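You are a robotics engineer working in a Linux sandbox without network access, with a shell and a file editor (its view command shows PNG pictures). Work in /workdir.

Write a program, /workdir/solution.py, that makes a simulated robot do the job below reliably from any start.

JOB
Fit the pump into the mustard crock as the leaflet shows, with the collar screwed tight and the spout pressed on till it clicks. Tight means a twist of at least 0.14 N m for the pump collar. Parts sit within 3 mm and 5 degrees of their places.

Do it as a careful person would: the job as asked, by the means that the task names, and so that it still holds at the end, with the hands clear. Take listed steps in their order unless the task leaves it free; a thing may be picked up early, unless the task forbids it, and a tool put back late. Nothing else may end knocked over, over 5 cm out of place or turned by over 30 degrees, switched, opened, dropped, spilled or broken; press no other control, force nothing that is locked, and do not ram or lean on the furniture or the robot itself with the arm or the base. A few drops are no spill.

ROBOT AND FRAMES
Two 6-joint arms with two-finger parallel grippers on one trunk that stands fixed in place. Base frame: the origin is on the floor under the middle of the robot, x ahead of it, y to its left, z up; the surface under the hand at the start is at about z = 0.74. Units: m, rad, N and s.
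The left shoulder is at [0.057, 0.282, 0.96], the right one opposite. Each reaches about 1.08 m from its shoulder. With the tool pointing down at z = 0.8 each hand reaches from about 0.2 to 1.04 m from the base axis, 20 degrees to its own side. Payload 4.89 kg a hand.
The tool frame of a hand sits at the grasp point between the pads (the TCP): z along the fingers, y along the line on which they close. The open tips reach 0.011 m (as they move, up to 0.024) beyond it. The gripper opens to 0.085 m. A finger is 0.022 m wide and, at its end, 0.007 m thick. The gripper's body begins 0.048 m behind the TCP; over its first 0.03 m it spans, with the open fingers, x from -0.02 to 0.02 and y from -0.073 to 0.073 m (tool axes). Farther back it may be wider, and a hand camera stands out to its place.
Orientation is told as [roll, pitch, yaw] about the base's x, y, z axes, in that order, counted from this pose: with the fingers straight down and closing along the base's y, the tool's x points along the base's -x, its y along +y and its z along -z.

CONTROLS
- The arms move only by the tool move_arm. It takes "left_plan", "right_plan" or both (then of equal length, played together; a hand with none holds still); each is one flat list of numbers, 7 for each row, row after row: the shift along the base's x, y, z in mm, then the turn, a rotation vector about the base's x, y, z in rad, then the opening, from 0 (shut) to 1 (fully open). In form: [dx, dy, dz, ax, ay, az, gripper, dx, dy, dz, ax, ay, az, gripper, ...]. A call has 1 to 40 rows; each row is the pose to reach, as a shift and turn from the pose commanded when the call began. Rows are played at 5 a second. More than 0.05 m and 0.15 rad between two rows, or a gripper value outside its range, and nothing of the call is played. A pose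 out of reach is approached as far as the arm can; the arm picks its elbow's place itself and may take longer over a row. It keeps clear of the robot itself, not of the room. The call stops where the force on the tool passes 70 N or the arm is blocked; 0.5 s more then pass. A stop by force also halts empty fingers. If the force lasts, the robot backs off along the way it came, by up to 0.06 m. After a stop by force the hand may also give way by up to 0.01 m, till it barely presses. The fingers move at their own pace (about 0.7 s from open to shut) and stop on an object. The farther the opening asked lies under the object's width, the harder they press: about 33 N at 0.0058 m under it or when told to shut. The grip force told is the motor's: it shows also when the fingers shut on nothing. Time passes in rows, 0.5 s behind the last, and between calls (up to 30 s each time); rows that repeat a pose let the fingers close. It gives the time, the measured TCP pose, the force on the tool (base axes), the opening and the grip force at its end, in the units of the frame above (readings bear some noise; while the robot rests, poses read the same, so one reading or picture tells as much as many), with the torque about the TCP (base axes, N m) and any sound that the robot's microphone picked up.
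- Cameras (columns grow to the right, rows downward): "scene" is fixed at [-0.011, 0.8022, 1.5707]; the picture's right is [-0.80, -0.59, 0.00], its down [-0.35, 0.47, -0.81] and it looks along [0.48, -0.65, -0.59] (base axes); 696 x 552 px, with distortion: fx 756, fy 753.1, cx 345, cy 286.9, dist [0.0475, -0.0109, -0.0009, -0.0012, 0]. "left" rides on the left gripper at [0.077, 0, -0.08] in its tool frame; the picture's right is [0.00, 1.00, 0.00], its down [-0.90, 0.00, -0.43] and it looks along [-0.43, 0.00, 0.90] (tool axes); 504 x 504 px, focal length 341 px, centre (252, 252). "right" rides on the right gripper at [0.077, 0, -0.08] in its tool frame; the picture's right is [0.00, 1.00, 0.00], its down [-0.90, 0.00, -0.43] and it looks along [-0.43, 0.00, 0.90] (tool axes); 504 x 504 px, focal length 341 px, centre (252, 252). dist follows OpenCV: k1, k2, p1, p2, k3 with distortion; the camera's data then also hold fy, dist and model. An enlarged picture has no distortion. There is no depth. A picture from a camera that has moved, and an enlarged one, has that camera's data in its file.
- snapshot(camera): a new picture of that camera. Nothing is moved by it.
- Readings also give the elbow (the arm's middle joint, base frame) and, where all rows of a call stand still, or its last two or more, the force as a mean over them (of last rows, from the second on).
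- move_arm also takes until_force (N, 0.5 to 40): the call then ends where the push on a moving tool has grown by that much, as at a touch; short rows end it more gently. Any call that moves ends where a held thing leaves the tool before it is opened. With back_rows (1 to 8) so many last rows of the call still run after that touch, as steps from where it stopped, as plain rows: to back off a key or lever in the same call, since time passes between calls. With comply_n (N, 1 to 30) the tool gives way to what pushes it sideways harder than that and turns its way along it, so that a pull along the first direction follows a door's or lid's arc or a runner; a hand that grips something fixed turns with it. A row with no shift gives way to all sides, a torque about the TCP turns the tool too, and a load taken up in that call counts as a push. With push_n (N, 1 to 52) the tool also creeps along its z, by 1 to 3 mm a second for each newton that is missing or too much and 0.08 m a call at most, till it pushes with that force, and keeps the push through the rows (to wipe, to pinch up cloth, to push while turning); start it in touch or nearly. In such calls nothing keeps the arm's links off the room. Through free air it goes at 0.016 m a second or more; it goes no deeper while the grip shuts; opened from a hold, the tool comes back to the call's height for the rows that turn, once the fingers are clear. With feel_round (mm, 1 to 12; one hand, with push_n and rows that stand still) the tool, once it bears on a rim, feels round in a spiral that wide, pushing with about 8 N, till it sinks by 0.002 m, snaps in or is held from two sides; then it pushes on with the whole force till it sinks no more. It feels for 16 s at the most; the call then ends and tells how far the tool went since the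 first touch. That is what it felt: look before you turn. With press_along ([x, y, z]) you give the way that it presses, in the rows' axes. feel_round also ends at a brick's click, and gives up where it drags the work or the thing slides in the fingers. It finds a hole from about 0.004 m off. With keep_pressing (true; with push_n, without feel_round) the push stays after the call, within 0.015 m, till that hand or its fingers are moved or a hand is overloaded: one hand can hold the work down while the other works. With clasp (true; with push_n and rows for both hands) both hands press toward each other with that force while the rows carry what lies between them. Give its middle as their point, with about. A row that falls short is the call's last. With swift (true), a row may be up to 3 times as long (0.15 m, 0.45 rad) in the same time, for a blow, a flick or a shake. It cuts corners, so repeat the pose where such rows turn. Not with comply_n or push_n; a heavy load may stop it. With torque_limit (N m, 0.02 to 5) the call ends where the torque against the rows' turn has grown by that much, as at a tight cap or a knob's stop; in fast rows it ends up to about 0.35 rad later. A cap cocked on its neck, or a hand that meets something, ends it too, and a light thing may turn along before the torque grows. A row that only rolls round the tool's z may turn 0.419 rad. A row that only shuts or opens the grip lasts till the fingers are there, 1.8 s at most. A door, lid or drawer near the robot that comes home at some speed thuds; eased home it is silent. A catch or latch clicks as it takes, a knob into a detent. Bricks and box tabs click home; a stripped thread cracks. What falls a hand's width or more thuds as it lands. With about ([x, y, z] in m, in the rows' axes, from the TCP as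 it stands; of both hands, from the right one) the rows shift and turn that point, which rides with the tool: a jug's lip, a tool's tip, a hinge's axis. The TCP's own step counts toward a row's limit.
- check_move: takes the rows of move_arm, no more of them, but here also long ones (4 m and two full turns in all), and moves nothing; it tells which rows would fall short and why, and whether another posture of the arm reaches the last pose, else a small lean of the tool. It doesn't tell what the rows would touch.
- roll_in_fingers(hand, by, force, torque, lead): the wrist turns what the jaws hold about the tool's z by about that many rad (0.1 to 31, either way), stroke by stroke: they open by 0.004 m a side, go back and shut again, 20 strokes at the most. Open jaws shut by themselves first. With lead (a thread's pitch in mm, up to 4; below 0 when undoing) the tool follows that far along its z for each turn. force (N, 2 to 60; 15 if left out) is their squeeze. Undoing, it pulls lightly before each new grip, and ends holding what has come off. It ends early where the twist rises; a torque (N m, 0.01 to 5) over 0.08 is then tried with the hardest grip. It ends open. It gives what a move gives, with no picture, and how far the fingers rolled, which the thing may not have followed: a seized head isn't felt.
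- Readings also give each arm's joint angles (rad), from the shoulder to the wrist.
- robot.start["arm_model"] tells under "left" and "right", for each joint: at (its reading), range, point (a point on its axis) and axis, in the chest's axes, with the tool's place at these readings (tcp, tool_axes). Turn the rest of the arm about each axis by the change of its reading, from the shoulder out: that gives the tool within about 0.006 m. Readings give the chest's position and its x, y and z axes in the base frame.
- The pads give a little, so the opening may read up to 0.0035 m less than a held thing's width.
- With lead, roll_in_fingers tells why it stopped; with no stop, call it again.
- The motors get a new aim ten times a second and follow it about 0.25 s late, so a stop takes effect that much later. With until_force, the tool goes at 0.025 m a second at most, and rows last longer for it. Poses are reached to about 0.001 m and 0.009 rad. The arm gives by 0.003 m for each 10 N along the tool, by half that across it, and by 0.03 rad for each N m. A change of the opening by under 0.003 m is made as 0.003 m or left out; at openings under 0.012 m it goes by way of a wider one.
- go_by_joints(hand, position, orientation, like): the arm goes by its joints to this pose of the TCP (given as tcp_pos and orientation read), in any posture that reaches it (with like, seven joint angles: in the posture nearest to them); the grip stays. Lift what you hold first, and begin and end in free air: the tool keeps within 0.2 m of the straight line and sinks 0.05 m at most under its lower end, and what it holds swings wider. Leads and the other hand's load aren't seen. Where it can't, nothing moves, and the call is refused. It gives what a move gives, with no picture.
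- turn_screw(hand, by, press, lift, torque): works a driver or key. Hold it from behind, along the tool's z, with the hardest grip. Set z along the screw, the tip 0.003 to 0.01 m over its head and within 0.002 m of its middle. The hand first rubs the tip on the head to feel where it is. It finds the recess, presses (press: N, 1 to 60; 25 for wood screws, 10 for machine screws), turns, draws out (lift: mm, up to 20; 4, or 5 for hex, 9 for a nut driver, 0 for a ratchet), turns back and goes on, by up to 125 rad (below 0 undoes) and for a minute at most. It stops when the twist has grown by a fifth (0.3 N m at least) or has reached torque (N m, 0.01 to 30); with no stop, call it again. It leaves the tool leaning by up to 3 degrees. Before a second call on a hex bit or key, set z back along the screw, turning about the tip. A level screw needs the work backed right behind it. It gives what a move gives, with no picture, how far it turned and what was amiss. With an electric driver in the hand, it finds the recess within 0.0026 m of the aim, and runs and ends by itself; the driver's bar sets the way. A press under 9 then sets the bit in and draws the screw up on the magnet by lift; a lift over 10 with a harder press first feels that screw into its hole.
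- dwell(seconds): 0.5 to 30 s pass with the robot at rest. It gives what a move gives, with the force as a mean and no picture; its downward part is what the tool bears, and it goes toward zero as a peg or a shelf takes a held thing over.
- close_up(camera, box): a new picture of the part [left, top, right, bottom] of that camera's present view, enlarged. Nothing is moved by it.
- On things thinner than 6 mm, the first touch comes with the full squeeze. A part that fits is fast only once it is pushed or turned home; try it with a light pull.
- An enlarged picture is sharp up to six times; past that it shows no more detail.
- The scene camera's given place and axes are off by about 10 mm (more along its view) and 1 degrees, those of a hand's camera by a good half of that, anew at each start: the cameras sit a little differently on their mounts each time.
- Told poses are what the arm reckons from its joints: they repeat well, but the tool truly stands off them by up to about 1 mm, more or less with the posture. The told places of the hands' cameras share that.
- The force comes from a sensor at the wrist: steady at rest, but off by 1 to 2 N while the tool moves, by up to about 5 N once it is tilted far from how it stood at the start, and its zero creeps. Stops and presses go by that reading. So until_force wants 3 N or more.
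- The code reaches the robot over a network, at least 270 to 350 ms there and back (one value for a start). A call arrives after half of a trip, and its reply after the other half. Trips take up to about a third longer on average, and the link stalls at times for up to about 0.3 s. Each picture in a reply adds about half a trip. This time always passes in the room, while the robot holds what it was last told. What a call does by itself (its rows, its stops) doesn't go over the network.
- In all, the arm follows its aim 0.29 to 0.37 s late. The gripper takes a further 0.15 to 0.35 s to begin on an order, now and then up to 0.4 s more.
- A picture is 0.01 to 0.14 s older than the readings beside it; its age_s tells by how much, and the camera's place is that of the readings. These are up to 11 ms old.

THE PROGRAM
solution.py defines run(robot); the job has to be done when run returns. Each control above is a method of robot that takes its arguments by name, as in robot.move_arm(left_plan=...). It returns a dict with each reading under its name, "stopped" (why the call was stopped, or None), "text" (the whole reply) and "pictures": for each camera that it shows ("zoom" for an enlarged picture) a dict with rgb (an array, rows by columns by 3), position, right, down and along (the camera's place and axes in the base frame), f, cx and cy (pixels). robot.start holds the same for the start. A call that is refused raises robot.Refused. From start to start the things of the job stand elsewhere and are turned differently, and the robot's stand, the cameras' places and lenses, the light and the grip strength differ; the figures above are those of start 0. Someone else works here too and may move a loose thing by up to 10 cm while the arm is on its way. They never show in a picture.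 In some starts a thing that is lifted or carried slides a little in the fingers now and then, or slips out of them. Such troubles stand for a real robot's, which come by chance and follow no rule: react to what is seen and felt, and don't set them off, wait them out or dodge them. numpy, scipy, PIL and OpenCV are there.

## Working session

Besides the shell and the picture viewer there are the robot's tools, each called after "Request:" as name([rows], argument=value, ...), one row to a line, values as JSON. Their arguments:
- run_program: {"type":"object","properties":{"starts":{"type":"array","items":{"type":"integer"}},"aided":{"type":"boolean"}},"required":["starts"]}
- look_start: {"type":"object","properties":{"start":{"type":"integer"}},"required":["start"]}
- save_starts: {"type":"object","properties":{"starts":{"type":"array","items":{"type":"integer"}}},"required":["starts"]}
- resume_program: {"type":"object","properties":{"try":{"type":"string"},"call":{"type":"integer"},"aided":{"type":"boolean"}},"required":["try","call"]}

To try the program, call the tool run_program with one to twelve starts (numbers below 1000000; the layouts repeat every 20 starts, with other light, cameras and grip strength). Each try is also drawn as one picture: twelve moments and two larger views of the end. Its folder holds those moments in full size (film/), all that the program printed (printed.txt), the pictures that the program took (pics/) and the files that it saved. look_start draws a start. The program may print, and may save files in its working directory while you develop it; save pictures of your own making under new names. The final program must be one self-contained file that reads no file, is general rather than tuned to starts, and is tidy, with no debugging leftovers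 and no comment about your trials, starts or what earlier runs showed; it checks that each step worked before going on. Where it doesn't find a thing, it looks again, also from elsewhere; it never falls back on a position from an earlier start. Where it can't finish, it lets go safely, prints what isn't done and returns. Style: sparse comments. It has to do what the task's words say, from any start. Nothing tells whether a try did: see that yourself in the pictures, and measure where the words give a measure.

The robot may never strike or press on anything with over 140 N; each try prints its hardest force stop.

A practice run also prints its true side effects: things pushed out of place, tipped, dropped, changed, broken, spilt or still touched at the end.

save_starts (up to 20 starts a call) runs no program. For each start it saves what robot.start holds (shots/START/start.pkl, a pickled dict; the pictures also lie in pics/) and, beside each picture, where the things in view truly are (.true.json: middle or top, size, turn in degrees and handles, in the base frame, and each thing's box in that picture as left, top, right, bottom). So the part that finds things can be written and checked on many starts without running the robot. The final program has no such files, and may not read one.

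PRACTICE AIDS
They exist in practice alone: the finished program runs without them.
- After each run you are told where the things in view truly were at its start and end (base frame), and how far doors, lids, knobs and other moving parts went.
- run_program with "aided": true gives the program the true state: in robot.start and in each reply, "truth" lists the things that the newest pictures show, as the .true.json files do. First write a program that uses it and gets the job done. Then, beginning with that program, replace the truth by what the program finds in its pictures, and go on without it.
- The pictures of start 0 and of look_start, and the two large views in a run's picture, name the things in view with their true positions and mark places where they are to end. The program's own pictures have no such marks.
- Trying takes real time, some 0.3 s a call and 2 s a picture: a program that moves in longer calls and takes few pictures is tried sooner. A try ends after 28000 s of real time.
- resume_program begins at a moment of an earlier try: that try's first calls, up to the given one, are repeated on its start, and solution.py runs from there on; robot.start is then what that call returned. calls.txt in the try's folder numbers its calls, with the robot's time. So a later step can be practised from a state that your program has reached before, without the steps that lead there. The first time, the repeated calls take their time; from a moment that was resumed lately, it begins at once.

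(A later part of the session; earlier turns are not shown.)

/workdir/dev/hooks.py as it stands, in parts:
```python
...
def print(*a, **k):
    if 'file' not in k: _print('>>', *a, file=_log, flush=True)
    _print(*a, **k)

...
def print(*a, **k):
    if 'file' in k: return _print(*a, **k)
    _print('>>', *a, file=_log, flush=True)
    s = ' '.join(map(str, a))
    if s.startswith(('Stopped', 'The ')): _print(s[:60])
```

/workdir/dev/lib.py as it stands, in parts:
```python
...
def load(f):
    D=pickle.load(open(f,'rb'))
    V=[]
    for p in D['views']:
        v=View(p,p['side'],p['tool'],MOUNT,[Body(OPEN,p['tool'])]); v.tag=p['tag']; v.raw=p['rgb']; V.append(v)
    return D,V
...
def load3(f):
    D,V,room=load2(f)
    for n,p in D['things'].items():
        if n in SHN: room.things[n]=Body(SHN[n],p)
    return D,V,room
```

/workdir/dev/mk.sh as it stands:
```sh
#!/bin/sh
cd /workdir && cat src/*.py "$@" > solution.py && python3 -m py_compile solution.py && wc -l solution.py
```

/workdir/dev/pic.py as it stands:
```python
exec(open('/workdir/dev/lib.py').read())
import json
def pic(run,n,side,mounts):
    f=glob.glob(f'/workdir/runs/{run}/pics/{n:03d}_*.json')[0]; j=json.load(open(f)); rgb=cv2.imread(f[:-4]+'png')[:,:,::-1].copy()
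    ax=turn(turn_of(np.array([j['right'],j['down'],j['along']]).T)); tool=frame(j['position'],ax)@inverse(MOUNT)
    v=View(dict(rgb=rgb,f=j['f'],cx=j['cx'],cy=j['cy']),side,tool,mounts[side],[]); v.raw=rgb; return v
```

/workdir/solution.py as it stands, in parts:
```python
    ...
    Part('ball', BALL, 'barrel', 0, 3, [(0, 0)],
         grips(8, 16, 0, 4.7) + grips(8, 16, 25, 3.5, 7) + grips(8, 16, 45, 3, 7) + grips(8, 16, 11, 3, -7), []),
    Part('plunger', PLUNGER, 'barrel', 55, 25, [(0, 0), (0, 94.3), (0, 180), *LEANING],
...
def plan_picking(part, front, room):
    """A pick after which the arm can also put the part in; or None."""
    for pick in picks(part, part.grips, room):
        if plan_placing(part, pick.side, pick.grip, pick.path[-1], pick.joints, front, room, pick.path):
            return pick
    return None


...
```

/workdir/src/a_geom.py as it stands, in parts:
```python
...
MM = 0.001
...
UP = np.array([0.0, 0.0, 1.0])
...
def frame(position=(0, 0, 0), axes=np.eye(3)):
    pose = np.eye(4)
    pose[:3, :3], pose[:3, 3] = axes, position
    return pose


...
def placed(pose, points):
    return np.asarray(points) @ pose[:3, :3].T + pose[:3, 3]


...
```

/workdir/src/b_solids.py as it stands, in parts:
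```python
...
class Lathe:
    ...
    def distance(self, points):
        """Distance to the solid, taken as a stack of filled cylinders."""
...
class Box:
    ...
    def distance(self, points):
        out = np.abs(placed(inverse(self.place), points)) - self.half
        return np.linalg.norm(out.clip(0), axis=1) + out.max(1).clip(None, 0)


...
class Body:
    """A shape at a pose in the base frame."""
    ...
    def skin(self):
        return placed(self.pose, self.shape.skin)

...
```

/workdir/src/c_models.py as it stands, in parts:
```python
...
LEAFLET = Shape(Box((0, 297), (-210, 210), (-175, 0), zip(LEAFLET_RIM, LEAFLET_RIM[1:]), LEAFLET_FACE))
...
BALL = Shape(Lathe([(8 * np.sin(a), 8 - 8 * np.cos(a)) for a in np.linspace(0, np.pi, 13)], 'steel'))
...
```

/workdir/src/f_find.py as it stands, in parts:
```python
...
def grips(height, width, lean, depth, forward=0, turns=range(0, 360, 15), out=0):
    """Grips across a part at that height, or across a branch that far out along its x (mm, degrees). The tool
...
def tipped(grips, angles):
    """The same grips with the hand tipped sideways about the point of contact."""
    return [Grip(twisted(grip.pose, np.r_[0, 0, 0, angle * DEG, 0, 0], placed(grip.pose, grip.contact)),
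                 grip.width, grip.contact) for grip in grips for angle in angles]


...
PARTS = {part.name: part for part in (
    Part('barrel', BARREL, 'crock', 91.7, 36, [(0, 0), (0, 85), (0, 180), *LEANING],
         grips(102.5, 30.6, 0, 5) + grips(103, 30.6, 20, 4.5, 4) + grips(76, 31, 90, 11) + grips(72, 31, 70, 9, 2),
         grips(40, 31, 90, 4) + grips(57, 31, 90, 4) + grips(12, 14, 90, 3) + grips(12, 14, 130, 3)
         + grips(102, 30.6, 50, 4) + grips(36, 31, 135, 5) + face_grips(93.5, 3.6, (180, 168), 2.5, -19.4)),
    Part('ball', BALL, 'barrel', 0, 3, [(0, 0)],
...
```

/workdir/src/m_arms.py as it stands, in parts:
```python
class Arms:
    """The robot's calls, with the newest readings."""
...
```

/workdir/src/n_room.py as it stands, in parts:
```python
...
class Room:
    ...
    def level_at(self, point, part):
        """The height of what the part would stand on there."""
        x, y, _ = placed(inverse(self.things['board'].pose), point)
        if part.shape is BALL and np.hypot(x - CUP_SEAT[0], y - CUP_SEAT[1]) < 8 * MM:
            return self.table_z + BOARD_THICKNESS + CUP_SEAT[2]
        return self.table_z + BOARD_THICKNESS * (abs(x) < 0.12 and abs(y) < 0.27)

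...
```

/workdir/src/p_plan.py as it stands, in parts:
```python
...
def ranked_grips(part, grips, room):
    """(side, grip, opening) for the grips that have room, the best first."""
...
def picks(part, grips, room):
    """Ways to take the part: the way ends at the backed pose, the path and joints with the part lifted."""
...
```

```bash
cd /workdir; cat src/f_find.py src/p_plan.py
```

```text
# ---------------------------------------------------------------- the parts

class Grip:
    """A part's pose in the tool's frame, and the width that the jaws close on."""

    def __init__(self, pose, width, contact):
        self.pose, self.width, self.contact = pose, width, contact


def grips(height, width, lean, depth, forward=0, turns=range(0, 360, 15), out=0):
    """Grips across a part at that height, or across a branch that far out along its x (mm, degrees). The tool
    leans away from the axis there; the point lies that deep behind the tips, and that far forward on the pads."""
    point, width, axis = np.array([out, 0, height]) * MM, width * MM, np.eye(3)[0 if out else 2]
    found = []
    for angle, sign in itertools.product(turns, (1, -1) if lean % 180 else (1,)):
        closing = turn(axis * angle * DEG) @ (0, 1, 0)
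        along = turn(closing * sign * lean * DEG) @ -axis
        contact = point - forward * MM * unit(along * (along @ axis) - axis)
        tool = frame(contact - (tip_reach(width) - depth * MM) * along,
                     np.column_stack([np.cross(closing, along), closing, along]))
        found.append(Grip(inverse(tool), width, point))
    return found


def face_grips(height, width, leans, depth, out):
    """Grips that close along a lying part's axis, and so need no room beside it."""
    return [grip for lean in leans for grip in grips(height, width, lean, depth, 0, (90, 270), out)]


def tipped(grips, angles):
    """The same grips with the hand tipped sideways about the point of contact."""
    return [Grip(twisted(grip.pose, np.r_[0, 0, 0, angle * DEG, 0, 0], placed(grip.pose, grip.contact)),
                 grip.width, grip.contact) for grip in grips for angle in angles]


class Part:
    """A loose part. It goes in at the top of its guide and that deep below it, and may be let go up to
    leeway short of that (mm). Rests are the (roll, pitch) in degrees in which it may lie about.
    It can be put in from its grips; the spare grips serve only to move it."""

    def __init__(self, name, shape, guide, depth, leeway, rests, grips, spare_grips):
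        self.name, self.shape, self.guide = name, shape, guide
        self.depth, self.leeway = depth * MM, leeway * MM
        self.rests, self.grips, self.spare_grips = rests, grips, spare_grips
        coloured = [solid for solid in shape.solids if solid.colour]
        self.colour = coloured[0].colour
        self.coat = np.concatenate([solid.skin for solid in coloured])
        if shape is BALL:
            # Only its top looks like steel; the rest mirrors what it lies on.
            self.coat = self.coat[self.coat[:, 2] > 11.5 * MM]
        self.spots = self.coat[::len(self.coat) // 40 + 1]

    def resting_axes(self):
        for roll, pitch in self.rests:
            yaws = [0] if self.shape is not SPOUT and pitch % 180 == 0 else np.arange(0, 360, 7.5)
            yield Rotation.from_euler('xyz', [(roll, pitch, yaw) for yaw in yaws], True).as_matrix()

    def slack(self, shift, height, tilt, yaw=0):
        spin = [1e-3] * 3 if self.shape is BALL else [tilt, tilt, max(tilt, yaw)]
        return np.r_[np.array([shift, shift, height]) * MM, np.array(spin) * DEG]


LEANING = [(0, pitch) for pitch in (10, 22, 34, 46, 58, 72, 108)]
BESIDE_NOZZLE = (0, 15, -15, 30, -30, 180, 165, 195, 150, 210)
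UNDER_NOZZLE = (90, 75, 105, 60, 120, 270, 255, 285, 240, 300)
PARTS = {part.name: part for part in (
    Part('barrel', BARREL, 'crock', 91.7, 36, [(0, 0), (0, 85), (0, 180), *LEANING],
         grips(102.5, 30.6, 0, 5) + grips(103, 30.6, 20, 4.5, 4) + grips(76, 31, 90, 11) + grips(72, 31, 70, 9, 2),
         grips(40, 31, 90, 4) + grips(57, 31, 90, 4) + grips(12, 14, 90, 3) + grips(12, 14, 130, 3)
         + grips(102, 30.6, 50, 4) + grips(36, 31, 135, 5) + face_grips(93.5, 3.6, (180, 168), 2.5, -19.4)),
    Part('ball', BALL, 'barrel', 0, 3, [(0, 0)],
         grips(8, 16, 0, 4.7) + grips(8, 16, 25, 3.5, 7) + grips(8, 16, 45, 3, 7) + grips(8, 16, 11, 3, -7),
         tipped(grips(8, 16, 0, 2) + grips(8, 16, 14, 2, 7) + grips(8, 16, 30, 2, 8), (0, 7, -7, 14, -14))),
    Part('plunger', PLUNGER, 'barrel', 55, 25, [(0, 0), (0, 94.3), (0, 180), *LEANING],
         grips(82, 12, 0, 14) + grips(80, 12, 25, 10) + grips(82, 12, 55, 3.6, -7) + grips(79, 12, 72, 3.6, -6)
         + grips(73, 12, 90, 4.6) + grips(60, 12, 90, 5.5) + grips(47, 12, 90, 6.5),
         grips(6, 24, 90, 4) + grips(6, 24, 135, 4) + grips(30, 12, 90, 4) + grips(88, 12, 90, 4)
         + face_grips(6, 12, (180, 168, 150), 2.5, -10)),
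    Part('collar', COLLAR, 'plunger', 56.3, 7, [(0, 0), (0, 90), (0, 180), (0, 20), (0, 117)],
         grips(11, 55, 0, 7) + grips(13, 55, 22, 6, 2) + grips(14, 55, 45, 8) + grips(12, 55, 70, 10),
         grips(29, 40, 0, 4) + grips(29, 40, 25, 4) + grips(9, 55, 90, 8) + grips(9, 55, 135, 8)
         + grips(9, 55, 55, 8) + grips(30, 40, 55, 4)),
    Part('spout', SPOUT, 'plunger', 13, 5,
         [(0, 0), (180, 0), (86, 10), (-86, 10), (40, 5), (-40, 5), (0, 30), (0, -30),
          (86, -45), (-86, -45), (0, -86)],
         grips(26.6, 36.5, 0, 15, 0, BESIDE_NOZZLE) + grips(26.6, 36.5, 25, 10, 0, BESIDE_NOZZLE)
         + grips(26.6, 36.5, 50, 10, 0, (0, 180)) + grips(8, 32.2, 90, 9, -6, UNDER_NOZZLE)
         + grips(19, 8.2, 90, 4, turns=range(0, 180, 10), out=35),
         grips(12, 32.2, 90, 6, 0, BESIDE_NOZZLE) + grips(10, 32.2, 135, 5, 0, BESIDE_NOZZLE)
         + grips(19, 8.2, 50, 4, turns=range(0, 180, 10), out=42) + face_grips(15, 30, range(30, 181, 15), 4, -2)))}


# ---------------------------------------------------------------- finding a part

def square_grid(reach, step):
    ticks = np.arange(-reach, reach + step / 2, step)
    return np.array([(x, y, 0) for x in ticks for y in ticks])


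def likely_places(part, views, room):
    """The places where pictures agree on the part's colour, the best first, each with its nearest pictures."""
    board = room.things['board'].pose
    grid = np.stack(np.meshgrid(np.arange(-0.44, 0.32, 0.004), np.arange(-0.56, 0.56, 0.004), [0]), -1)[:, :, 0]
    by_leaflet = (grid[..., 0] > 0.14) & (np.abs(grid[..., 1]) < 0.32)
    grid = placed(board, grid) * (1, 1, 0)
    size = np.ptp(part.spots, axis=0)
    heights = room.table_z + np.arange(0.006, size.max() + 0.022, 0.008 + size.max() / 20)
    score = sum(colour_share(views, part.colour, grid + UP * z, room.blockers(part.name)) ** 3 for z in heights)
    score = cv2.GaussianBlur(score, (0, 0), np.median(size) / 0.018) * (1 - 0.8 * by_leaflet)
    peaks = (score == ndimage.maximum_filter(score, 9)) & (score > 0.05)
    for place in grid[peaks][np.argsort(-score[peaks])]:
        spot = place + UP * (room.table_z + 0.02)
        near = [view for view in views if view.inside(view.project(spot), 10)
                and room.things['crock'].shows(spot[None], view.eye, (room.things['leaflet'], *view.hands))[0]]
        if len(near) > 1:
            yield place, sorted(near, key=lambda view: view.pixel_size(spot))[:6]


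def poses_at(part, place, views, room):
    """The resting poses near the place that suit the pictures best."""
    others = room.bodies(part.name)
    shifts, nudges, ranked = square_grid(0.012, 0.004), square_grid(0.004, 0.002), []
    for rest, level in itertools.product(part.resting_axes(), room.levels_near(place, part)):
        poses = [frame(place - (axes @ part.spots.mean(0)) * (1, 1, 0)
                       + UP * (level - (part.shape.skin @ axes[2]).min()), axes) for axes in rest]
        points = np.array([placed(pose, part.spots) for pose in poses])[:, None] + shifts[:, None]
        shares = colour_share(views, part.colour, points.reshape(len(poses), -1, 3), room.blockers(part.name))
        shares = shares.reshape(points.shape[:3]).mean(2)
        scored = []
        for k in np.argsort(-shares.max(1))[:None if part.shape is PLUNGER else 4]:
            body = Body(part.shape, shifted(poses[k], shifts[shares[k].argmax()]))
            score, body = best_shift(views, body, nudges, others)
            scored.append((score + 0.3 * shares[k].max(), body))
        ranked.append(max(scored, key=first))
    return [body for _, body in sorted(ranked, key=first, reverse=True)[:6]]


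def first(pair):
    return pair[0]


def match(part, body, views, room):
    """How surely the pictures show the part there, from 0 to 1."""
    others, points = room.bodies(part.name), placed(body.pose, part.coat)
    found, total = 4, 6
    for view in views:
        seen = body.shows(points + MM * unit(view.eye - points), view.eye, (*view.hands, *others))
        pixels = view.project(points)
        pixels = pixels[seen & view.inside(pixels)]
        if len(pixels):
            found += sampled(view.colour(part.colour), 0.75 * pixels[None] + 0.25 * pixels.mean(0)).sum()
            total += len(pixels)
    by_colour = 1 / 2 if part.shape is BALL else 1 / 3
    return (found / total) ** by_colour * edge_share(views, body, others) ** (1 - by_colour)


def tried(part, guess, slack, reaches, views, room):
    """The guess as it is fitted to the pictures, after its score."""
    views = [copy.copy(view) for view in views]
    body = adjust(views, [guess], [slack], reaches, room.bodies(part.name))[0]
    return match(part, body, views, room), body


def afloat(part, body, room):
    lowest = min(body.skin(), key=lambda point: point[2])
    return lowest[2] - room.level_at(lowest, part)


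def settled(part, body, room):
    """Lays the body exactly in a resting pose that it is near to, and on what is under it."""
    axes, tilt = body.pose[:3, :3], tilt_of(body.pose)
    if part.shape is not SPOUT:
        exact = [rest[1] * DEG for rest in part.rests if rest not in LEANING]
        tilt = next((pitch for pitch in exact if abs(pitch - tilt) < 2.5 * DEG), tilt)
        axes = yawed(heading(axes[:, 2]) * (tilt > 0)) @ turn([0, tilt, 0])
    elif tilt < 2.5 * DEG:
        axes = yawed(heading(axes[:, 0]))
    body = Body(part.shape, frame(body.middle - axes @ part.shape.middle, axes))
    over = afloat(part, body, room)
    return Body(part.shape, shifted(body.pose, -UP * over * (abs(over) < (9 if part.shape is BALL else 3.5) * MM)))


def alike(body, known):
    return (body.shape is known.shape and np.linalg.norm(body.middle - known.middle) < 0.01
            and body.pose[:3, 2] @ known.pose[:3, 2] > 0.95)


def best_fit(part, guesses, views, room):
    """The guess that shows best once it is fitted, after its score."""
    slack = part.slack(5, 0.1 if part.shape is BALL else 3, 6)
    bodies = [settled(part, fitted(views, body, slack, (5, 4, 3, 2.5, 2, 1.5), room.bodies(part.name)), room)
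              for body in guesses]
    scores = [match(part, body, views, room) - 6 * min(abs(afloat(part, body, room)), 0.01) for body in bodies]
    return max(zip(scores, bodies), key=first)


def varied(part, body, views, room):
    """The body, and the best of the same tipped a little or turned end for end, and shifted to suit."""
    axis = unit(np.cross(UP, body.pose[:3, 2]))
    steps = itertools.product(range(-24, 25, 2), range(-4, 5, 2), range(-12, 13, 2))
    shifts = np.array(list(steps)) @ np.array([np.cross(axis, UP), axis, UP]) * MM
    poses = [twisted(body.pose, np.r_[0, 0, 0, axis * (end + tip) * DEG], body.middle)
             for end in (0, 180) for tip in (0, 6, -6, 12, -12)]
    scored = [best_shift(views, Body(body.shape, pose), shifts, room.bodies(part.name)) for pose in poses]
    return [body, *(each for _, each in sorted(scored, key=first)[-4:])]


def find(part, views, room, least=SURE):
    """The part as the pictures show it, or None."""
    found = [(least, None)]
    for place, near in itertools.islice(likely_places(part, views, room), 4 if views else 0):
        score, body = best_fit(part, poses_at(part, place, near, room), near, room)
        # Few pictures agree on a likeness more easily than many.
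        score *= min(0.75 + 0.05 * len(near), 1)
        buried = min(room.things[name].distance(body.skin()) for name in ('crock', 'leaflet')) < -7 * MM
        if not buried and not any(alike(body, known) for known in room.false_sightings):
            found.append((score, body))
            if score > 0.75:
                break
    return max(found, key=first)[1]


def best_of(part, options, shifts, views, room):
    """The option that shows best once it is shifted and fitted; in doubt the first, unshifted."""
    others = room.bodies(part.name)
    scored = sorted((best_shift(views, option, shifts, others) for option in options), key=first, reverse=True)
    slack = part.slack(1 if part.shape is BALL else 4, 4, 4, 8)
    scores, bodies = zip(*(tried(part, guess, slack, (4, 3, 2, 1.5, 1.5), views, room)
                           for guess in (options[0], *(body for _, body in scored[:3]))))
    shown = np.array([sum(len(view.lines(body, others)[0]) for view in views) for body in bodies])
    swung = np.array([np.linalg.norm(swing(body.pose[:3, 2], options[0].pose[:3, 2])) for body in bodies])
    scores = scores * np.sqrt(shown / (shown.max() + 1)) - 0.1 * swung
    scores[0] += 0.03
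    return bodies[scores.argmax()]


# ---------------------------------------------------------------- choosing a grip

APPROACH = 0.06
HOVER = 0.045
MOST_LEAN = 58 * DEG
TOPS = {'crock': 0.115, 'barrel': 0.1071, 'plunger': 0.092}


def backed(tool, distance=APPROACH):
    return shifted(tool, -distance * tool[:3, 2])


def lean_of(tool):
    return np.pi - tilt_of(tool)


def angle_between(pose, goal):
    return np.linalg.norm(turn_of(goal[:3, :3] @ pose[:3, :3].T))


def mouth_of(part, room):
    return placed(room.things[part.guide].pose, UP * TOPS[part.guide])


def seat_of(part, room):
    seat = mouth_of(part, room) - UP * part.depth
    if part.shape is COLLAR:
        seat[:2] = room.things['crock'].pose[:2, 3]
    return seat


def shortfall(part, grip, seated_tool, room):
    """How far above its seat the part is when the hand can go no deeper."""
    points = hand_shape(round(grip.width, 3)).skin
    for rise in np.arange(0, 0.06, 0.002):
        if room.clearance(points, [shifted(seated_tool, UP * rise)], part.name) > 1.5 * MM:
            return rise
    return np.inf


def loaded(part, grip):
    """The points of the hand and of what it holds, in the tool's frame."""
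    return np.concatenate([hand_shape(round(grip.width, 3)).skin, placed(grip.pose, part.shape.skin)])


def lifted(part, grip, grasp, room):
    """The tool's pose once the part is drawn straight up out of its surroundings."""
    for rise in (0.05, 0.08, 0.11, 0.14):
        tool = shifted(grasp, UP * rise)
        if room.clearance(loaded(part, grip), [tool], part.name) > 4 * MM:
            break
    return tool


def ranked_grips(part, grips, room):
    """(side, grip, opening) for the grips that have room, the best first."""
    body, ranked = room.things[part.name], []
    aside = placed(inverse(room.things['board'].pose), body.middle)[1]
    for grip in grips:
        grasp = body.pose @ inverse(grip.pose)
        if lean_of(grasp) > MOST_LEAN:
            continue
        shut = room.clearance(hand_shape(round(grip.width, 3)).skin, [grasp], part.name)
        options = []
        for play in (0.02, 0.012, 0.007) if shut > 0.8 * MM else ():
            way = [backed(grasp, distance) for distance in (0, 0.015, 0.035, APPROACH)]
            gap = min(shut, room.clearance(hand_shape(round(grip.width + play, 3)).skin, way, part.name))
            if gap > 0.8 * MM:
                options.append((3 * MM / gap + 4 * MM / play, grip.width + play))
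        if options:
            squeeze, opening = min(options)
            blind = room.things['crock'].hides(placed(body.pose, [grip.contact]), placed(grasp, CAMERA_AT))[0]
            cost = (squeeze + blind + lean_of(grasp) + 0.2 * angle_between(grasp, frame(axes=FINGERS_DOWN))
                    + 0.7 * lean_of(inverse(grip.pose)) + 40 * abs(grip.contact[0]) - 10 * grip.contact[2])
            ranked += [(cost - 4 * sign * np.clip(aside, -0.15, 0.15), side, grip, opening)
                       for side, sign in SIDES.items()]
    return [entry[1:] for entry in sorted(ranked, key=first)]


def seated_tools(part, grip, grasp, front, room):
    """The tool's poses with the part in its seat, the best first."""
    tools = []
    for yaw in np.arange(-180, 180, 15) * DEG:
        tool = frame(seat_of(part, room), yawed(front + yaw)) @ inverse(grip.pose)
        cost = 0.3 * angle_between(tool, grasp) + angle_between(tool, frame(axes=FINGERS_DOWN))
        tools.append((cost + tool[0, 2] * 0.6 + 1.5 * abs(yaw) * (part.shape is SPOUT), tool))
    return [tool for _, tool in sorted(tools, key=first)]


def plan_placing(part, side, grip, start, joints, front, room, before=()):
    """A way on which the arm brings the held part over its seat and can then lower it; or None."""
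    for seated in seated_tools(part, grip, start, front, room)[:14]:
        short = shortfall(part, grip, seated, room)
        if short > part.leeway:
            continue
        hover, release = shifted(seated, UP * (part.depth + HOVER)), shifted(seated, UP * short)
        placing = between(hover, release) + between(release, backed(release))
        for way, end in itertools.islice(room.routes(side, start, hover, joints, loaded(part, grip), part.name), 1):
            if room.follows(side, placing, end) is not None and room.arms.in_reach(side, [*before, *way, *placing]):
                return way
    return None


Pick = collections.namedtuple('Pick', 'side grip opening way path joints')


def picks(part, grips, room):
    """Ways to take the part: the way ends at the backed pose, the path and joints with the part lifted."""
    arms = room.arms
    for side, grip, opening in ranked_grips(part, grips, room)[:40]:
        grasp = room.things[part.name].pose @ inverse(grip.pose)
        picking = between(backed(grasp), grasp) + between(grasp, lifted(part, grip, grasp, room))
        points = hand_shape(round(opening, 3)).skin
        for way, joints in room.routes(side, arms.tool(side), backed(grasp), arms.joints(side), points):
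            joints = room.follows(side, picking, joints)
            if joints is not None and arms.in_reach(side, way + picking):
                yield Pick(side, grip, opening, way, way + picking, joints)
                break


def plan_picking(part, front, room):
    """A pick after which the arm can also put the part in; or None."""
    # A ball can be put in from any grip.
    for pick in itertools.chain(picks(part, part.grips, room), picks(part, part.spare_grips * (part.shape is BALL), room)):
        if plan_placing(part, pick.side, pick.grip, pick.path[-1], pick.joints, front, room, pick.path):
            return pick
    return None


def laying_tools(part, pick, room):
    """The tool's poses with the part standing, or else lying, on the free table before the board."""
    start, held = pick.path[-1], placed(pick.grip.pose, part.shape.skin)
    pitched = [frame(axes=turn(start[:3, 1] * pitch * DEG) @ start[:3, :3]) for pitch in range(-120, 121)]
    pitched = [tool for tool in pitched if lean_of(tool) < MOST_LEAN]
    for tilt, slack in ((0, 3 * DEG), (np.pi / 2, 7 * DEG)):
        tool = min(pitched, key=lambda tool: abs(tilt_of(tool @ pick.grip.pose) - tilt) + 0.1 * lean_of(tool))
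        if abs(tilt_of(tool @ pick.grip.pose) - tilt) > slack:
            continue
        turned = [frame(axes=yawed(yaw * DEG)) @ tool for yaw in range(0, 360, 30)]
        turned.sort(key=lambda tool: angle_between(tool, frame(axes=FINGERS_DOWN)))
        for tool, aside in itertools.product(turned[:8], (0.15, 0.28, 0)):
            spot = placed(room.things['board'].pose, (-0.21, aside * SIDES[pick.side], -BOARD_THICKNESS))
            points = placed(tool, held)
            tool = shifted(tool, spot - np.r_[points[:, :2].mean(0), points[:, 2].min()])
            if min(body.distance(placed(tool, held)) for body in room.bodies(part.name)) > 0.03:
                yield tool


def plan_laying(part, room):
    """A pick, and a pose to lay the part in from which it is easier to take; or (None, None)."""
    for pick in picks(part, part.grips + part.spare_grips, room):
        points = hand_shape(round(pick.grip.width + 0.012, 3)).skin
        for tool in laying_tools(part, pick, room):
            if room.clearance(points, [tool, backed(tool)], part.name) < 0.8 * MM:
                continue
            above = lifted(part, pick.grip, tool, room)
            ways = room.routes(pick.side, pick.path[-1], above, pick.joints, loaded(part, pick.grip), part.name)
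            for way, joints in itertools.islice(ways, 1):
                down = between(above, tool) + between(tool, backed(tool))
                if room.follows(pick.side, down, joints) is not None:
                    if room.arms.in_reach(pick.side, pick.path + way + down):
                        return pick, tool @ pick.grip.pose
    return None, None
```

```bash
cd /workdir; cat /tmp/t.py; cat src/q_job.py
```

```text
exec(open('/workdir/dev/rs.py').read().split("if __name__")[0])
class R: start=None
def fake(room):
    S=pickle.load(open('/workdir/shots/0/start.pkl','rb')); r=R(); r.start=S; a=Arms(r); a.in_reach=lambda *x:True; room.arms=a
D,V,room=load3(f'/workdir/runs/040_start620/find09.pkl'); room.things['leaflet']=Body(LEAFLET,D['things']['leaflet']); fake(room)
part=PARTS['ball']; B=room.things['board'].pose
room.things['ball']=b=Body(BALL,frame(np.array((608.7,126.2,760.7))*MM-UP*0.008))
t=time.time(); p=plan_picking(part,np.pi,room); print(time.time()-t,p and (p.side,p.opening,(b.pose@inverse(p.grip.pose))[:3,:3].T.ravel()))
rng=np.random.default_rng(0); res=[]; bad=[]
room.things.pop('plunger')
while len(res)<60:
    q=(rng.uniform(-0.12,0.2),rng.uniform(-0.1,0.26),0); p=placed(B,q); p[2]=room.level_at(p,part)
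    b=Body(BALL,frame(p)); ds={k:x.distance(b.skin()) for k,x in room.things.items() if k!='ball' and (k!='board' or q[0]>0.12)}
    if not 0<min(ds.values())<0.002: continue
    room.things['ball']=b; r=[bool(ranked_grips(part,part.grips,room))]; r+=[r[0] or bool(ranked_grips(part,part.spare_grips,room))]; res.append(r)
    if not r[1]: bad.append(' '.join(f'{k[:3]}{d*1000:.0f}' for k,d in ds.items() if d<0.049))
print(np.mean(res,0),bad)


# ---------------------------------------------------------------- the job

TIGHT = 0.22
STROKE = 3.0
LEAD = 3 * MM
COLLAR_DOWN = 102.5 * MM
BALL_SEAT = 27 * MM


class Job:
    def __init__(self, robot):
        self.arms = Arms(robot)
        self.room = Room(self.arms)
        self.things = self.room.things
        self.seated = set()
        self.stale = set()
        self.front = np.pi
        self.side = 'left'
        self.held = self.grip = self.source = None

    def prepare(self):
        views = survey(self.room)
        for name in ('barrel', 'spout', 'collar', 'plunger', 'ball'):
            body = find(PARTS[name], views, self.room)
            if body:
                self.things[name] = body
        self.front = heading(-self.things['board'].pose[:3, 0])
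        for name, part in PARTS.items():
            if name not in self.things:
                with contextlib.suppress(Mishap, GiveUp):
                    self.locate(part)

    def persist(self, step, part):
        """Does the step, with a new look and another go after each mishap."""
        for go in range(10):
            try:
                if go:
                    self.look_again(part)
                return step(part)
            except (Mishap, ValueError) as trouble:
                print(f'{part.name}: {trouble}')
                self.stale.add(part.name)
                self.put_back()
        raise GiveUp(f'the {part.name} went wrong too often')

    def finish(self):
        try:
            self.put_back()
            for side in SIDES:
                self.room.park(side)
        except Mishap as trouble:
            print(f'The hands are not clear: {trouble}')

    def fit(self, part):
        if part.name not in self.seated:
            self.fetch(part)
            self.insert(part)
            if not self.in_seat(part, list(SIDES)):
                raise Mishap('it is not in its seat')

    # ------------------------------------------------------------ looking

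    def look_again(self, part):
        """Finds the crock anew, and sees whether the part is on it."""
        room, crock = self.room, self.things['crock']
        views = [view for side, sign in SIDES.items() for view in room.views(
            side, [(crock.middle, 0.4, 0, 90), (crock.middle, 0.38, -80 * sign, 50)])]
        _, moved = best_shift(views, crock, square_grid(0.12, 0.003), [])
        moved = fitted(views, moved, np.array([0.005, 0.005] + [1e-5] * 4), (4, 3, 2, 1.5), [])
        if edge_share(views, moved, []) < 0.4:
            raise Mishap('the crock does not show')
        for name in ('crock', *self.seated - {'ball'}):
            body = self.things[name]
            self.things[name] = Body(body.shape, shifted(body.pose, moved.middle - crock.middle))
        mouth = mouth_of(part, room)
        if not any(room.visit(self.side, viewpoint(mouth, 0.25, azimuth, 60)) for azimuth in (0, 40, -40)):
            raise Mishap('the hand did not get to the crock')
        self.in_seat(part, self.watch(mouth))

    def locate(self, part):
        """Looks for the part round its last place, then all over the table."""
        room, board = self.room, self.things['board'].pose
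        last = self.things.pop(part.name, None)
        rounds = [[np.r_[last.middle[:2], room.table_z + 0.02]]] if last else []
        for ahead in (-0.08, 0.07, -0.22):
            rounds.append([placed(board, (ahead, aside, 0.01)) for aside in (0.08, 0.33, -0.08, -0.33)])
        for spots in rounds:
            views = [view for spot in spots for view in room.views_round(spot)]
            for _ in range(3):
                sighting = find(part, views, room, 0.8 * SURE)
                if sighting is None:
                    break
                if self.confirm(part, sighting):
                    return
        if not room.false_sightings:
            raise GiveUp(f'the {part.name} was not found')
        room.false_sightings.clear()
        raise Mishap('it shows nowhere else')

    def confirm(self, part, body):
        """Fits the part anew to enlarged pictures of the place where it seems to be."""
        room, reach = self.room, part.shape.radius + 0.02
        views = room.views_round(body.middle, 0.28, body.middle + square_grid(reach, reach))
        if len(views) > 1:
            place = placed(body.pose, part.spots.mean(0)) * (1, 1, 0)
            _, better = best_fit(part, [body, *poses_at(part, place, views, room)], views, room)
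            score, better = best_fit(part, varied(part, better, views, room), views, room)
            if score < SURE + 0.13 * (part.shape is not BALL):
                room.false_sightings.append(body)
                return False
            body = better
        self.things[part.name] = body
        self.stale.discard(part.name)
        return True

    def glance(self, part):
        """Brings the part's pose up to date from the working hand's camera, unless something is in between."""
        body, others = self.things[part.name], self.room.bodies(part.name)
        view = self.arms.look(self.side, body.skin())
        if len(view.lines(body, others)[0]) < 0.3 * len(view.lines(body)[0]):
            return body
        guesses = body, best_shift([view], body, square_grid(0.006, 0.0015), others)[1]
        score, body = max((tried(part, guess, part.slack(4, 0.3, 0.2, 4), (3, 2, 1.5, 1, 1), [view], self.room)
                           for guess in guesses), key=first)
        if score < 0.85 * SURE:
            raise Mishap('it is not where it was')
        self.things[part.name] = body
        return body

    def watch(self, target):
        """Brings the other hand's camera to the target's side. Tells whose cameras now see it."""
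        side = other(self.side)
        self.things['hand'] = hand = self.arms.hand(self.side)
        ring = target + np.array(list(itertools.product((-0.02, 0.02), (-0.02, 0.02), (-0.02, 0, 0.02))))
        stands = [viewpoint(target, 0.3, -azimuth * SIDES[side], elevation)
                  for elevation in (22, 35) for azimuth in (85, 60, 110, 35)]
        stands.sort(key=lambda tool: hand.hides(ring, placed(tool, CAMERA_AT)).sum() // 4)
        there = any(self.room.go(side, tool) for tool in stands)
        del self.things['hand']
        return [self.side, side] if there else [self.side]

    def measure(self, part, sides, options, shifts):
        """Fits the crock with what sits in it, and the best of the part's options, to new pictures.
        None unless they show the part."""
        room, foot = self.room, self.things['crock'].pose[:3, 3]
        span = np.concatenate([options[0].skin(), mouth_of(part, room) + square_grid(0.04, 0.04)])
        span[:, 2] = span[:, 2].clip(foot[2] + 0.085)
        views = [self.arms.look(side, np.concatenate([span + UP * 0.01, [foot + UP * 0.09]])) for side in sides]
        names = ['crock', *sorted(self.seated - {'ball', part.name})]
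        heights = [self.things[name].pose[2, 3] for name in names]
        stack = [Body(self.things[name].shape, frame((*foot[:2], z))) for name, z in zip(names, heights)]
        slacks = [np.r_[0.5 * MM, 0.5 * MM, (2 if name == 'crock' else 0.5) * MM, [0.1 * DEG] * 3] for name in names]
        body = best_of(part, options, shifts, views, room)
        *stack, body = adjust(views, stack + [body], slacks + [part.slack(1, 1, 1, 2)], (4, 3, 2, 1.5, 1, 1, 0.7),
                              room.bodies(part.name, *names), joined=len(names))
        if edge_share(views, stack[0], stack[1:] + [body]) < 0.4:
            raise Mishap('the crock is not where it was')
        for name, each, z in zip(names, stack, heights):
            self.things[name] = Body(each.shape, frame((*each.pose[:2, 3], z), each.pose[:3, :3]))
        return body if match(part, body, views, room) > SURE else None

    def in_seat(self, part, sides):
        """Whether the part sits on the crock as it should."""
        if part.shape is BALL:
            fits = self.ball_shows()
            if fits:
                self.things.pop('ball', None)
        else:
            seat = seat_of(part, self.room)
            yaws = np.arange(0, 360, 4) * DEG if part.shape is SPOUT else [0]
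            options = [Body(part.shape, frame(seat, yawed(self.front + yaw))) for yaw in yaws]
            shifts = np.concatenate([square_grid(0.002, 0.002) + UP * rise for rise in np.arange(-0.01, 0.04, 0.002)])
            body = self.measure(part, sides, options, shifts)
            fits = False
            if body:
                miss = body.pose[:3, 3] - seat_of(part, self.room)
                fits = miss[2] < 3 * MM and np.hypot(*miss[:2]) < 4 * MM and tilt_of(body.pose) < 5 * DEG
                if fits and part.name in TOPS:
                    # A seated guide's height is known better than it is seen.
                    body = Body(part.shape, shifted(body.pose, -UP * miss[2]))
                self.things[part.name] = body
                self.stale.discard(part.name)
        (self.seated.add if fits else self.seated.discard)(part.name)
        return fits

    def ball_shows(self):
        """Looks down the barrel for the ball's outline."""
        mouth = mouth_of(PARTS['ball'], self.room)
        if not any(self.room.visit(self.side, viewpoint(mouth, 0.19, azimuth, 90)) for azimuth in (0, 60, -60)):
            raise Mishap('the camera did not get over the barrel')
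        views = [self.arms.look(self.side, mouth + square_grid(0.015, 0.015))]
        barrel = fitted(views, self.things['barrel'], PARTS['barrel'].slack(2, 0.1, 0.1), (2, 1.5, 1), [])
        ball = Body(BALL, frame(placed(barrel.pose, UP * BALL_SEAT)))
        _, ball = best_shift(views, ball, square_grid(0.0016, 0.0004), [])
        ball = fitted(views, ball, PARTS['ball'].slack(0.5, 0.1, 0), (0.5, 0.5), [])
        return edge_share(views, ball, []) > 0.6

    # ------------------------------------------------------------ picking and carrying

    def fetch(self, part):
        arms, room = self.arms, self.room
        if part.name in self.stale or part.name not in self.things:
            self.locate(part)
        # Till the jaws have proved it, this may be a false sighting.
        room.false_sightings.append(self.things[part.name])
        for side in SIDES:
            room.park(side)
        pick, lay = plan_picking(part, self.front, room), None
        if pick is None:
            pick, lay = plan_laying(part, room)
        if pick is None:
            raise Mishap('there is no way to take it')
        self.side, self.grip = pick.side, pick.grip
        if not arms.travel(self.side, pick.way, pick.opening):
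            raise Mishap('the hand did not get there')
        self.grasp(part, self.grip)
        room.false_sightings.clear()
        self.held, self.source = part, self.things.pop(part.name).pose
        self.stale.add(part.name)
        tool = arms.tool(self.side)
        eased = shifted(tool, UP * 0.012)
        self.carry(between(tool, eased, 0.005) + gently([eased, lifted(part, self.grip, tool, room)]))
        if lay is not None:
            self.source = lay
            raise Mishap('it has to be laid down for another grip')

    def grasp(self, part, grip):
        """Comes in from the backed pose, with a look before and after, and shuts the jaws."""
        arms, side = self.arms, self.side
        grasp = self.glance(part).pose @ inverse(grip.pose)
        arms.line(side, backed(grasp, 0.045))
        if arms.line(side, grasp, 0.005, until_force=5):
            arms.line(side, backed(arms.tool(side), 1 * MM))
        try:
            miss = placed(inverse(arms.tool(side)), (self.glance(part).pose @ inverse(grip.pose))[:3, 3])
            if abs(miss[2]) > 3.5 * MM or np.hypot(*miss[:2]) > 6 * MM:
                raise Mishap('the fingers are not round it')
            if abs(miss[1]) > 0.7 * MM or abs(miss[0]) > 2 * MM:
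                shift = arms.tool(side)[:3, :2] @ miss[:2]
                arms.line(side, shifted(arms.tool(side), shift * (1, 1, shift[2] > 0)), until_force=5)
            opening = arms.openings[side]
            arms.jaws(side, 0)
            if abs(arms.gap(side) - grip.width) > 3.5 * MM:
                arms.jaws(side, opening)
                raise Mishap('the jaws did not close on it')
        except Mishap:
            arms.line(side, backed(arms.tool(side)), 0.02)
            raise

    def carry(self, poses, **options):
        arms, side = self.arms, self.side
        arms.play(side, poses, **options)
        if arms.gap(side) < max(self.grip.width - 8 * MM, self.grip.width / 2):
            self.set_free()
            arms.line(side, shifted(arms.tool(side), UP * 0.04), 0.02)
            raise Mishap('it slipped out of the fingers')

    def set_free(self):
        self.things[self.held.name] = Body(self.held.shape, self.arms.tool(self.side) @ self.grip.pose)
        self.held = None

    def release(self):
        arms, side = self.arms, self.side
        arms.jaws(side, min(arms.gap(side) + 0.012, FULL_GAP))
        arms.line(side, backed(arms.tool(side), 0.015), 0.005)
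        arms.line(side, backed(arms.tool(side), APPROACH - 0.015), 0.02)

    def put_back(self):
        """Sets what the hand holds down where it was taken from, or else straight below."""
        arms, room, side, part = self.arms, self.room, self.side, self.held
        if not part:
            if not arms.openings[side] and arms.gap(side) > 0.02:
                self.release()
            return
        room.park(other(side))
        home = self.source @ inverse(self.grip.pose)
        ways = room.routes(side, arms.tool(side), lifted(part, self.grip, home, room), arms.joints(side),
                           loaded(part, self.grip))
        arms.play(side, gently([arms.tool(side), *next(ways, [[]])[0]]))
        down = min(arms.tool(side)[2, 3] - home[2, 3], 0.3) + 0.003
        arms.line(side, shifted(arms.tool(side), -UP * down), 0.005, until_force=4)
        self.set_free()
        self.release()

    # ------------------------------------------------------------ putting in

    def hover(self, part):
        """Carries the part to above its seat and brings the other camera up."""
        arms, room, side = self.arms, self.room, self.side
        room.park(other(side))
        way = plan_placing(part, side, self.grip, arms.tool(side), arms.joints(side), self.front, room)
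        if way is None:
            raise Mishap('there is no way to put it in from this grip')
        self.carry(gently([arms.tool(side), *way]) + way[-1:])
        if np.linalg.norm(arms.tool(side)[:3, 3] - way[-1][:3, 3]) > 0.01:
            raise Mishap('the arm did not get there with it')
        return self.watch(mouth_of(part, room) + UP * 0.02)

    def see_grip(self, part, sides):
        """Measures how the part sits in the fingers, where it may have slid or swung."""
        tool = self.arms.tool(self.side)
        pose = tool @ self.grip.pose
        pitches, slides = [0], np.arange(-8, 3)[:, None] * UP * MM
        if part.shape is not BALL:
            pitches = sorted(range(-90, 91, 5), key=abs)
            slides = np.array([(x, 0, z) for x in range(-12, 13, 2) for z in range(-20, 21, 2)]) * MM @ tool[:3, :3].T
        options = [Body(part.shape, twisted(pose, np.r_[0, 0, 0, tool[:3, 1] * pitch * DEG],
                                            placed(pose, self.grip.contact))) for pitch in pitches]
        body = self.measure(part, sides, options, slides)
        if body is None:
            self.carry([tool])
            raise Mishap('it does not show in the hand as it should')
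        self.grip = Grip(inverse(tool) @ body.pose, self.grip.width, self.grip.contact)
        return body.pose

    def aim(self, part, sides):
        """Brings the part square over its guide; False if it has swung too far for that."""
        for _ in range(4):
            pose = self.see_grip(part, sides)
            upright = np.zeros(3) if part.shape is BALL else swing(pose[:3, 2], UP)
            if np.linalg.norm(upright) > 12 * DEG:
                return False
            shift = mouth_of(part, self.room) + UP * 0.007 - pose[:3, 3]
            tool = self.arms.tool(self.side)
            goal = twisted(tool, np.r_[shift, upright], pose[:3, 3])
            self.carry(between(tool, goal, 0.01, 0.05) + [goal], until_force=6)
            if np.linalg.norm(shift) < (3 if part.shape is BALL else 1.5) * MM and np.linalg.norm(upright) < 1.5 * DEG:
                break
        return True

    def lower(self, part):
        """Lowers the part as far as the hand can go with it; False if it catches on the way."""
        arms, room = self.arms, self.room
        above = arms.tool(self.side)
        foot = (above @ self.grip.pose)[:3, 3]
        entered = shifted(above, mouth_of(part, room) - UP * min(0.7 * part.depth, 0.04) - foot)
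        seated = shifted(above, seat_of(part, room) - foot)
        short = min(shortfall(part, self.grip, seated, room), part.leeway + 4 * MM)
        end = shifted(seated, UP * (short if short or part.shape is BALL else -3 * MM))
        way = between(above, entered, 0.004) + between(entered, end, 0.004)
        way = [pose for pose in way if pose[2, 3] > end[2, 3]] + [end]
        for force in (5, 8, 11):
            self.carry(way, until_force=force)
            tool = arms.tool(self.side)
            if tool[2, 3] - seated[2, 3] < min(short, part.leeway) + 4.5 * MM:
                return True
            # The hand has given way to the guide, so straight down from here is a better line.
            way = between(tool, shifted(tool, UP * (end[2, 3] - tool[2, 3])), 0.002)
        self.carry(between(tool, above, 0.005))
        return False

    def insert(self, part):
        sides = self.hover(part)
        for _ in range(5):
            if not self.aim(part, sides):
                sides = self.hover(part)
            elif self.lower(part):
                self.set_free()
                self.release()
                return
        raise Mishap('it caught on the way in')

    # ------------------------------------------------------------ making fast

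    def take_seated(self, part, grip):
        if not self.room.visit(self.side, backed(self.things[part.name].pose @ inverse(grip.pose)), grip.width + 0.014):
            raise Mishap('the hand did not get there')
        self.grasp(part, grip)

    def leave_seated(self, part, grip):
        """Lets go and gives the part's pose as the cameras then see it."""
        self.things[part.name] = Body(part.shape, self.arms.tool(self.side) @ grip.pose)
        self.release()
        if not self.in_seat(part, self.watch(self.things[part.name].middle)):
            raise Mishap('it has left its seat')
        return self.things[part.name].pose

    def roll(self, angle, step, lead=0, **options):
        """Turns the hand about the upright, following that lead. Tells how far, and what stopped it."""
        start = self.arms.tool(self.side)
        poses = [twisted(start, np.r_[0, 0, lead * a / (2 * np.pi), 0, 0, a], start[:3, 3])
                 for a in np.linspace(0, angle, int(abs(angle) / step) + 2)[1:]]
        stopped = self.arms.play(self.side, poses, **options)
        done = heading(self.arms.tool(self.side)[:3, 0]) - heading(start[:3, 0])
        return wrapped(done - angle / 2) + angle / 2, stopped or ''

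    def tighten(self, part):
        """Screws the collar down till the twist rises, then slowly till that has passed what counts as tight."""
        self.fit(part)
        arms, side, grip = self.arms, self.side, part.grips[0]
        self.things['collar'] = Body(COLLAR, frame(self.things['collar'].pose[:3, 3], yawed(STROKE / 2)))
        self.take_seated(part, grip)
        slow, tight = 0, False
        for _ in range(16):
            if slow:
                done, stopped = self.roll(-0.58, 0.015, LEAD, torque_limit=TIGHT)
            else:
                done, stopped = self.roll(-STROKE, 0.1, LEAD, torque_limit=0.08)
            tight = slow and 'torque' in stopped
            if tight or stopped and 'torque' not in stopped:
                break
            slow = 2 if stopped else max(slow - 1, 0)
            # The jaws open between strokes, so each stroke's twist counts from nothing.
            arms.jaws(side, grip.width + 0.012)
            self.roll(-done, 0.25)
            arms.jaws(side, 0)
        pose = self.leave_seated(part, grip)
        if not tight or pose[2, 3] - self.things['crock'].pose[2, 3] > COLLAR_DOWN + 2 * MM:
            raise Mishap('it is not tight yet')

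    def press(self, part):
        """Turns the spout's nozzle to the front and presses the spout on till it clicks."""
        self.fit(part)
        arms, side, pose = self.arms, self.side, self.things['spout'].pose
        for force in (27, 27, 33, 39, 39):
            off = wrapped(self.front - heading(pose[:3, 0]))
            if 'snap' in arms.sounds and abs(off) < 2 * DEG:
                return
            step = np.clip(off, -1.7, 1.7)
            halfway = frame(axes=yawed(heading(pose[:3, 0]) + step / 2))
            grip = min((grip for grip in part.grips if lean_of(inverse(grip.pose)) < DEG and not grip.contact[0]),
                       key=lambda grip: angle_between(halfway @ inverse(grip.pose), frame(axes=FINGERS_DOWN))
                       + 3 * abs(grip.pose[1, 0]))
            self.things['spout'] = Body(SPOUT, frame(pose[:3, 3], yawed(heading(pose[:3, 0]))))
            self.take_seated(part, grip)
            self.roll(step, 0.1)
            if step == off and 'snap' not in arms.sounds:
                arms.line(side, shifted(arms.tool(side), -UP * 0.018), 0.001, until_force=force)
            pose = self.leave_seated(part, grip)
        raise GiveUp('the spout did not click on facing the front')


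def run(robot):
    job = Job(robot)
    steps = [(f'fit the {name}', job.fit, part) for name, part in PARTS.items()]
    steps.insert(-1, ('screw the collar tight', job.tighten, PARTS['collar']))
    steps.append(('press the spout on', job.press, PARTS['spout']))
    try:
        job.prepare()
        while steps:
            job.persist(*steps[0][1:])
            del steps[0]
    except Exception as trouble:
        print(f'Stopped: {trouble}. Not done: ' + ', '.join(step[0] for step in steps))
    else:
        print('The pump is fitted.')
    job.finish()
```

```bash
cd /workdir; cat > /tmp/t2.py <<'E'
exec(open('/workdir/dev/rs.py').read().split("if __name__")[0])
class R: start=None
def fake(room):
    S=pickle.load(open('/workdir/shots/0/start.pkl','rb')); r=R(); r.start=S; a=Arms(r); a.in_reach=lambda *x:True; room.arms=a
D,V,room=load3(f'/workdir/runs/040_start620/find09.pkl'); room.things['leaflet']=Body(LEAFLET,D['things']['leaflet']); fake(room)
part=PARTS['ball']; B=room.things['board'].pose
cases=[Body(BALL,frame(np.array((608.7,126.2,760.7))*MM-UP*0.008))]
rng=np.random.default_rng(0)
room.things.pop('plunger')
n=0
while len(cases)<8 and n<200:
    q=(rng.uniform(-0.12,0.2),rng.uniform(-0.1,0.26),0); p=placed(B,q); p[2]=room.level_at(p,part)
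    b=Body(BALL,frame(p)); ds={k:x.distance(b.skin()) for k,x in room.things.items() if k!='ball' and (k!='board' or q[0]>0.12)}
    if not 0<min(ds.values())<0.002: continue
    n+=1
    room.things['ball']=b
    if not ranked_grips(part,part.grips,room): cases.append(b)
print(n,len(cases))
for lean in (0,11,20,30,45,55):
  for fwd in (-9,-7,0,7,9):
    for tip in ((0,),(7,-7),(14,-14)):
      g=tipped(grips(8,16,lean,2,fwd),tip); r=''
      for b in cases:
        room.things['ball']=b; r+='X' if ranked_grips(part,g,room) else '.'
      if 'X' in r: print(lean,fwd,tip,r,flush=True)
E
OMP_NUM_THREADS=1 timeout 550 python3 /tmp/t2.py
```

```text
99 8
11 -9 (0,) ..XXX..X
11 -9 (7, -7) X.......
11 -7 (0,) ..XXX...
11 -7 (7, -7) X.XXX..X
```

```bash
cd /workdir; cat dev/ed.py; python3 - <<'E'
exec(open('dev/ed.py').read())
f='src/f_find.py'
s=open(f).read()
a=s.index('def tipped(');b=s.index('class Part:')
s=s[:a]+s[b:]
s=s.replace("""grips(8, 16, 11, 3, -7),
         tipped(grips(8, 16, 0, 2) + grips(8, 16, 14, 2, 7) + grips(8, 16, 30, 2, 8), (0, 7, -7, 14, -14))),""","""grips(8, 16, 11, 3, -7), []),""")
open(f,'w').write(s)
f='src/p_plan.py'
s=open(f).read()
s=s.replace("""    # A ball can be put in from any grip.
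    for pick in itertools.chain(picks(part, part.grips, room), picks(part, part.spare_grips * (part.shape is BALL), room)):
""","""    for pick in picks(part, part.grips, room):
""")
open(f,'w').write(s)
E
dev/mk.sh; awk 'length>120{print FILENAME": "FNR}' solution.py; grep -n "tipped" solution.py; python3 -m pyflakes solution.py 2>&1 | head; OMP_NUM_THREADS=1 timeout 500 python3 dev/rs.py x runs/040_start62* 2>&1 | tail -30
```

```text
def sub(f,a,b):
    f='/workdir/'+f; s=open(f).read(); assert s.count(a)==1,(f,s.count(a),a); open(f,'w').write(s.replace(a,b))
1772 solution.py
785:    """The body, and the best of the same tipped a little or turned end for end, and shifted to suit."""
python3.13: No module named pyflakes
040_start620 | bar 0.82/0.47 | spo 0.85/0.00 | col 0.87/0.30 | plu 0.84/0.33 | bal 0.76/0.00 [-59.78 140.51  21.37] 24s
040_start621 | bar 0.89/0.58 | spo 0.86/0.00 | col 0.87/0.00 | plu 0.79/0.52 | bal 0.78/0.00 [-60.22 139.75  21.37] 15s
040_start622 | bar 0.88/0.57 | spo 0.83/0.00 | col 0.86/0.00 | plu 0.90/0.64 | bal 0.77/0.00 [-60.27 140.33  21.37] 18s
040_start623 | bar 0.84/0.54 | spo 0.84/0.00 | col 0.87/0.00 | plu 0.88/0.72 | bal 0.72/0.55 [-60.54 139.16  21.37] 29s
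040_start624 | bar 0.89/0.49 | spo 0.88/0.00 | col 0.89/0.40 | plu 0.90/0.59 | bal 0.72/0.59 [-60.42 139.6   21.37] 20s
040_start625 | bar 0.89/0.49 | spo 0.88/0.00 | col 0.87/0.45 | plu 0.75/0.51 | bal 0.79/0.00 [-60.23 139.5   21.37] 18s
040_start626 | bar 0.89/0.00 | spo 0.85/0.00 | col 0.86/0.33 | plu 0.89/0.42 | bal 0.74/0.25 [-59.93 139.81  21.37] 29s
040_start627 | bar 0.87/0.00 | spo 0.80/0.00 | col 0.86/0.44 | plu 0.82/0.51 | bal 0.74/0.62 [-59.57 140.51  21.37] 13s
040_start628 | bar 0.89/0.56 | spo 0.86/0.00 | col 0.87/0.43 | plu 0.86/0.61 | bal 0.70/0.60 [-59.52 140.21  21.37] 25s
040_start629 | bar 0.91/0.00 | spo 0.89/0.68 | col 0.87/0.33 | plunger NONE | bal 0.77/0.00 [-60.22 139.79  21.37] 12s
```

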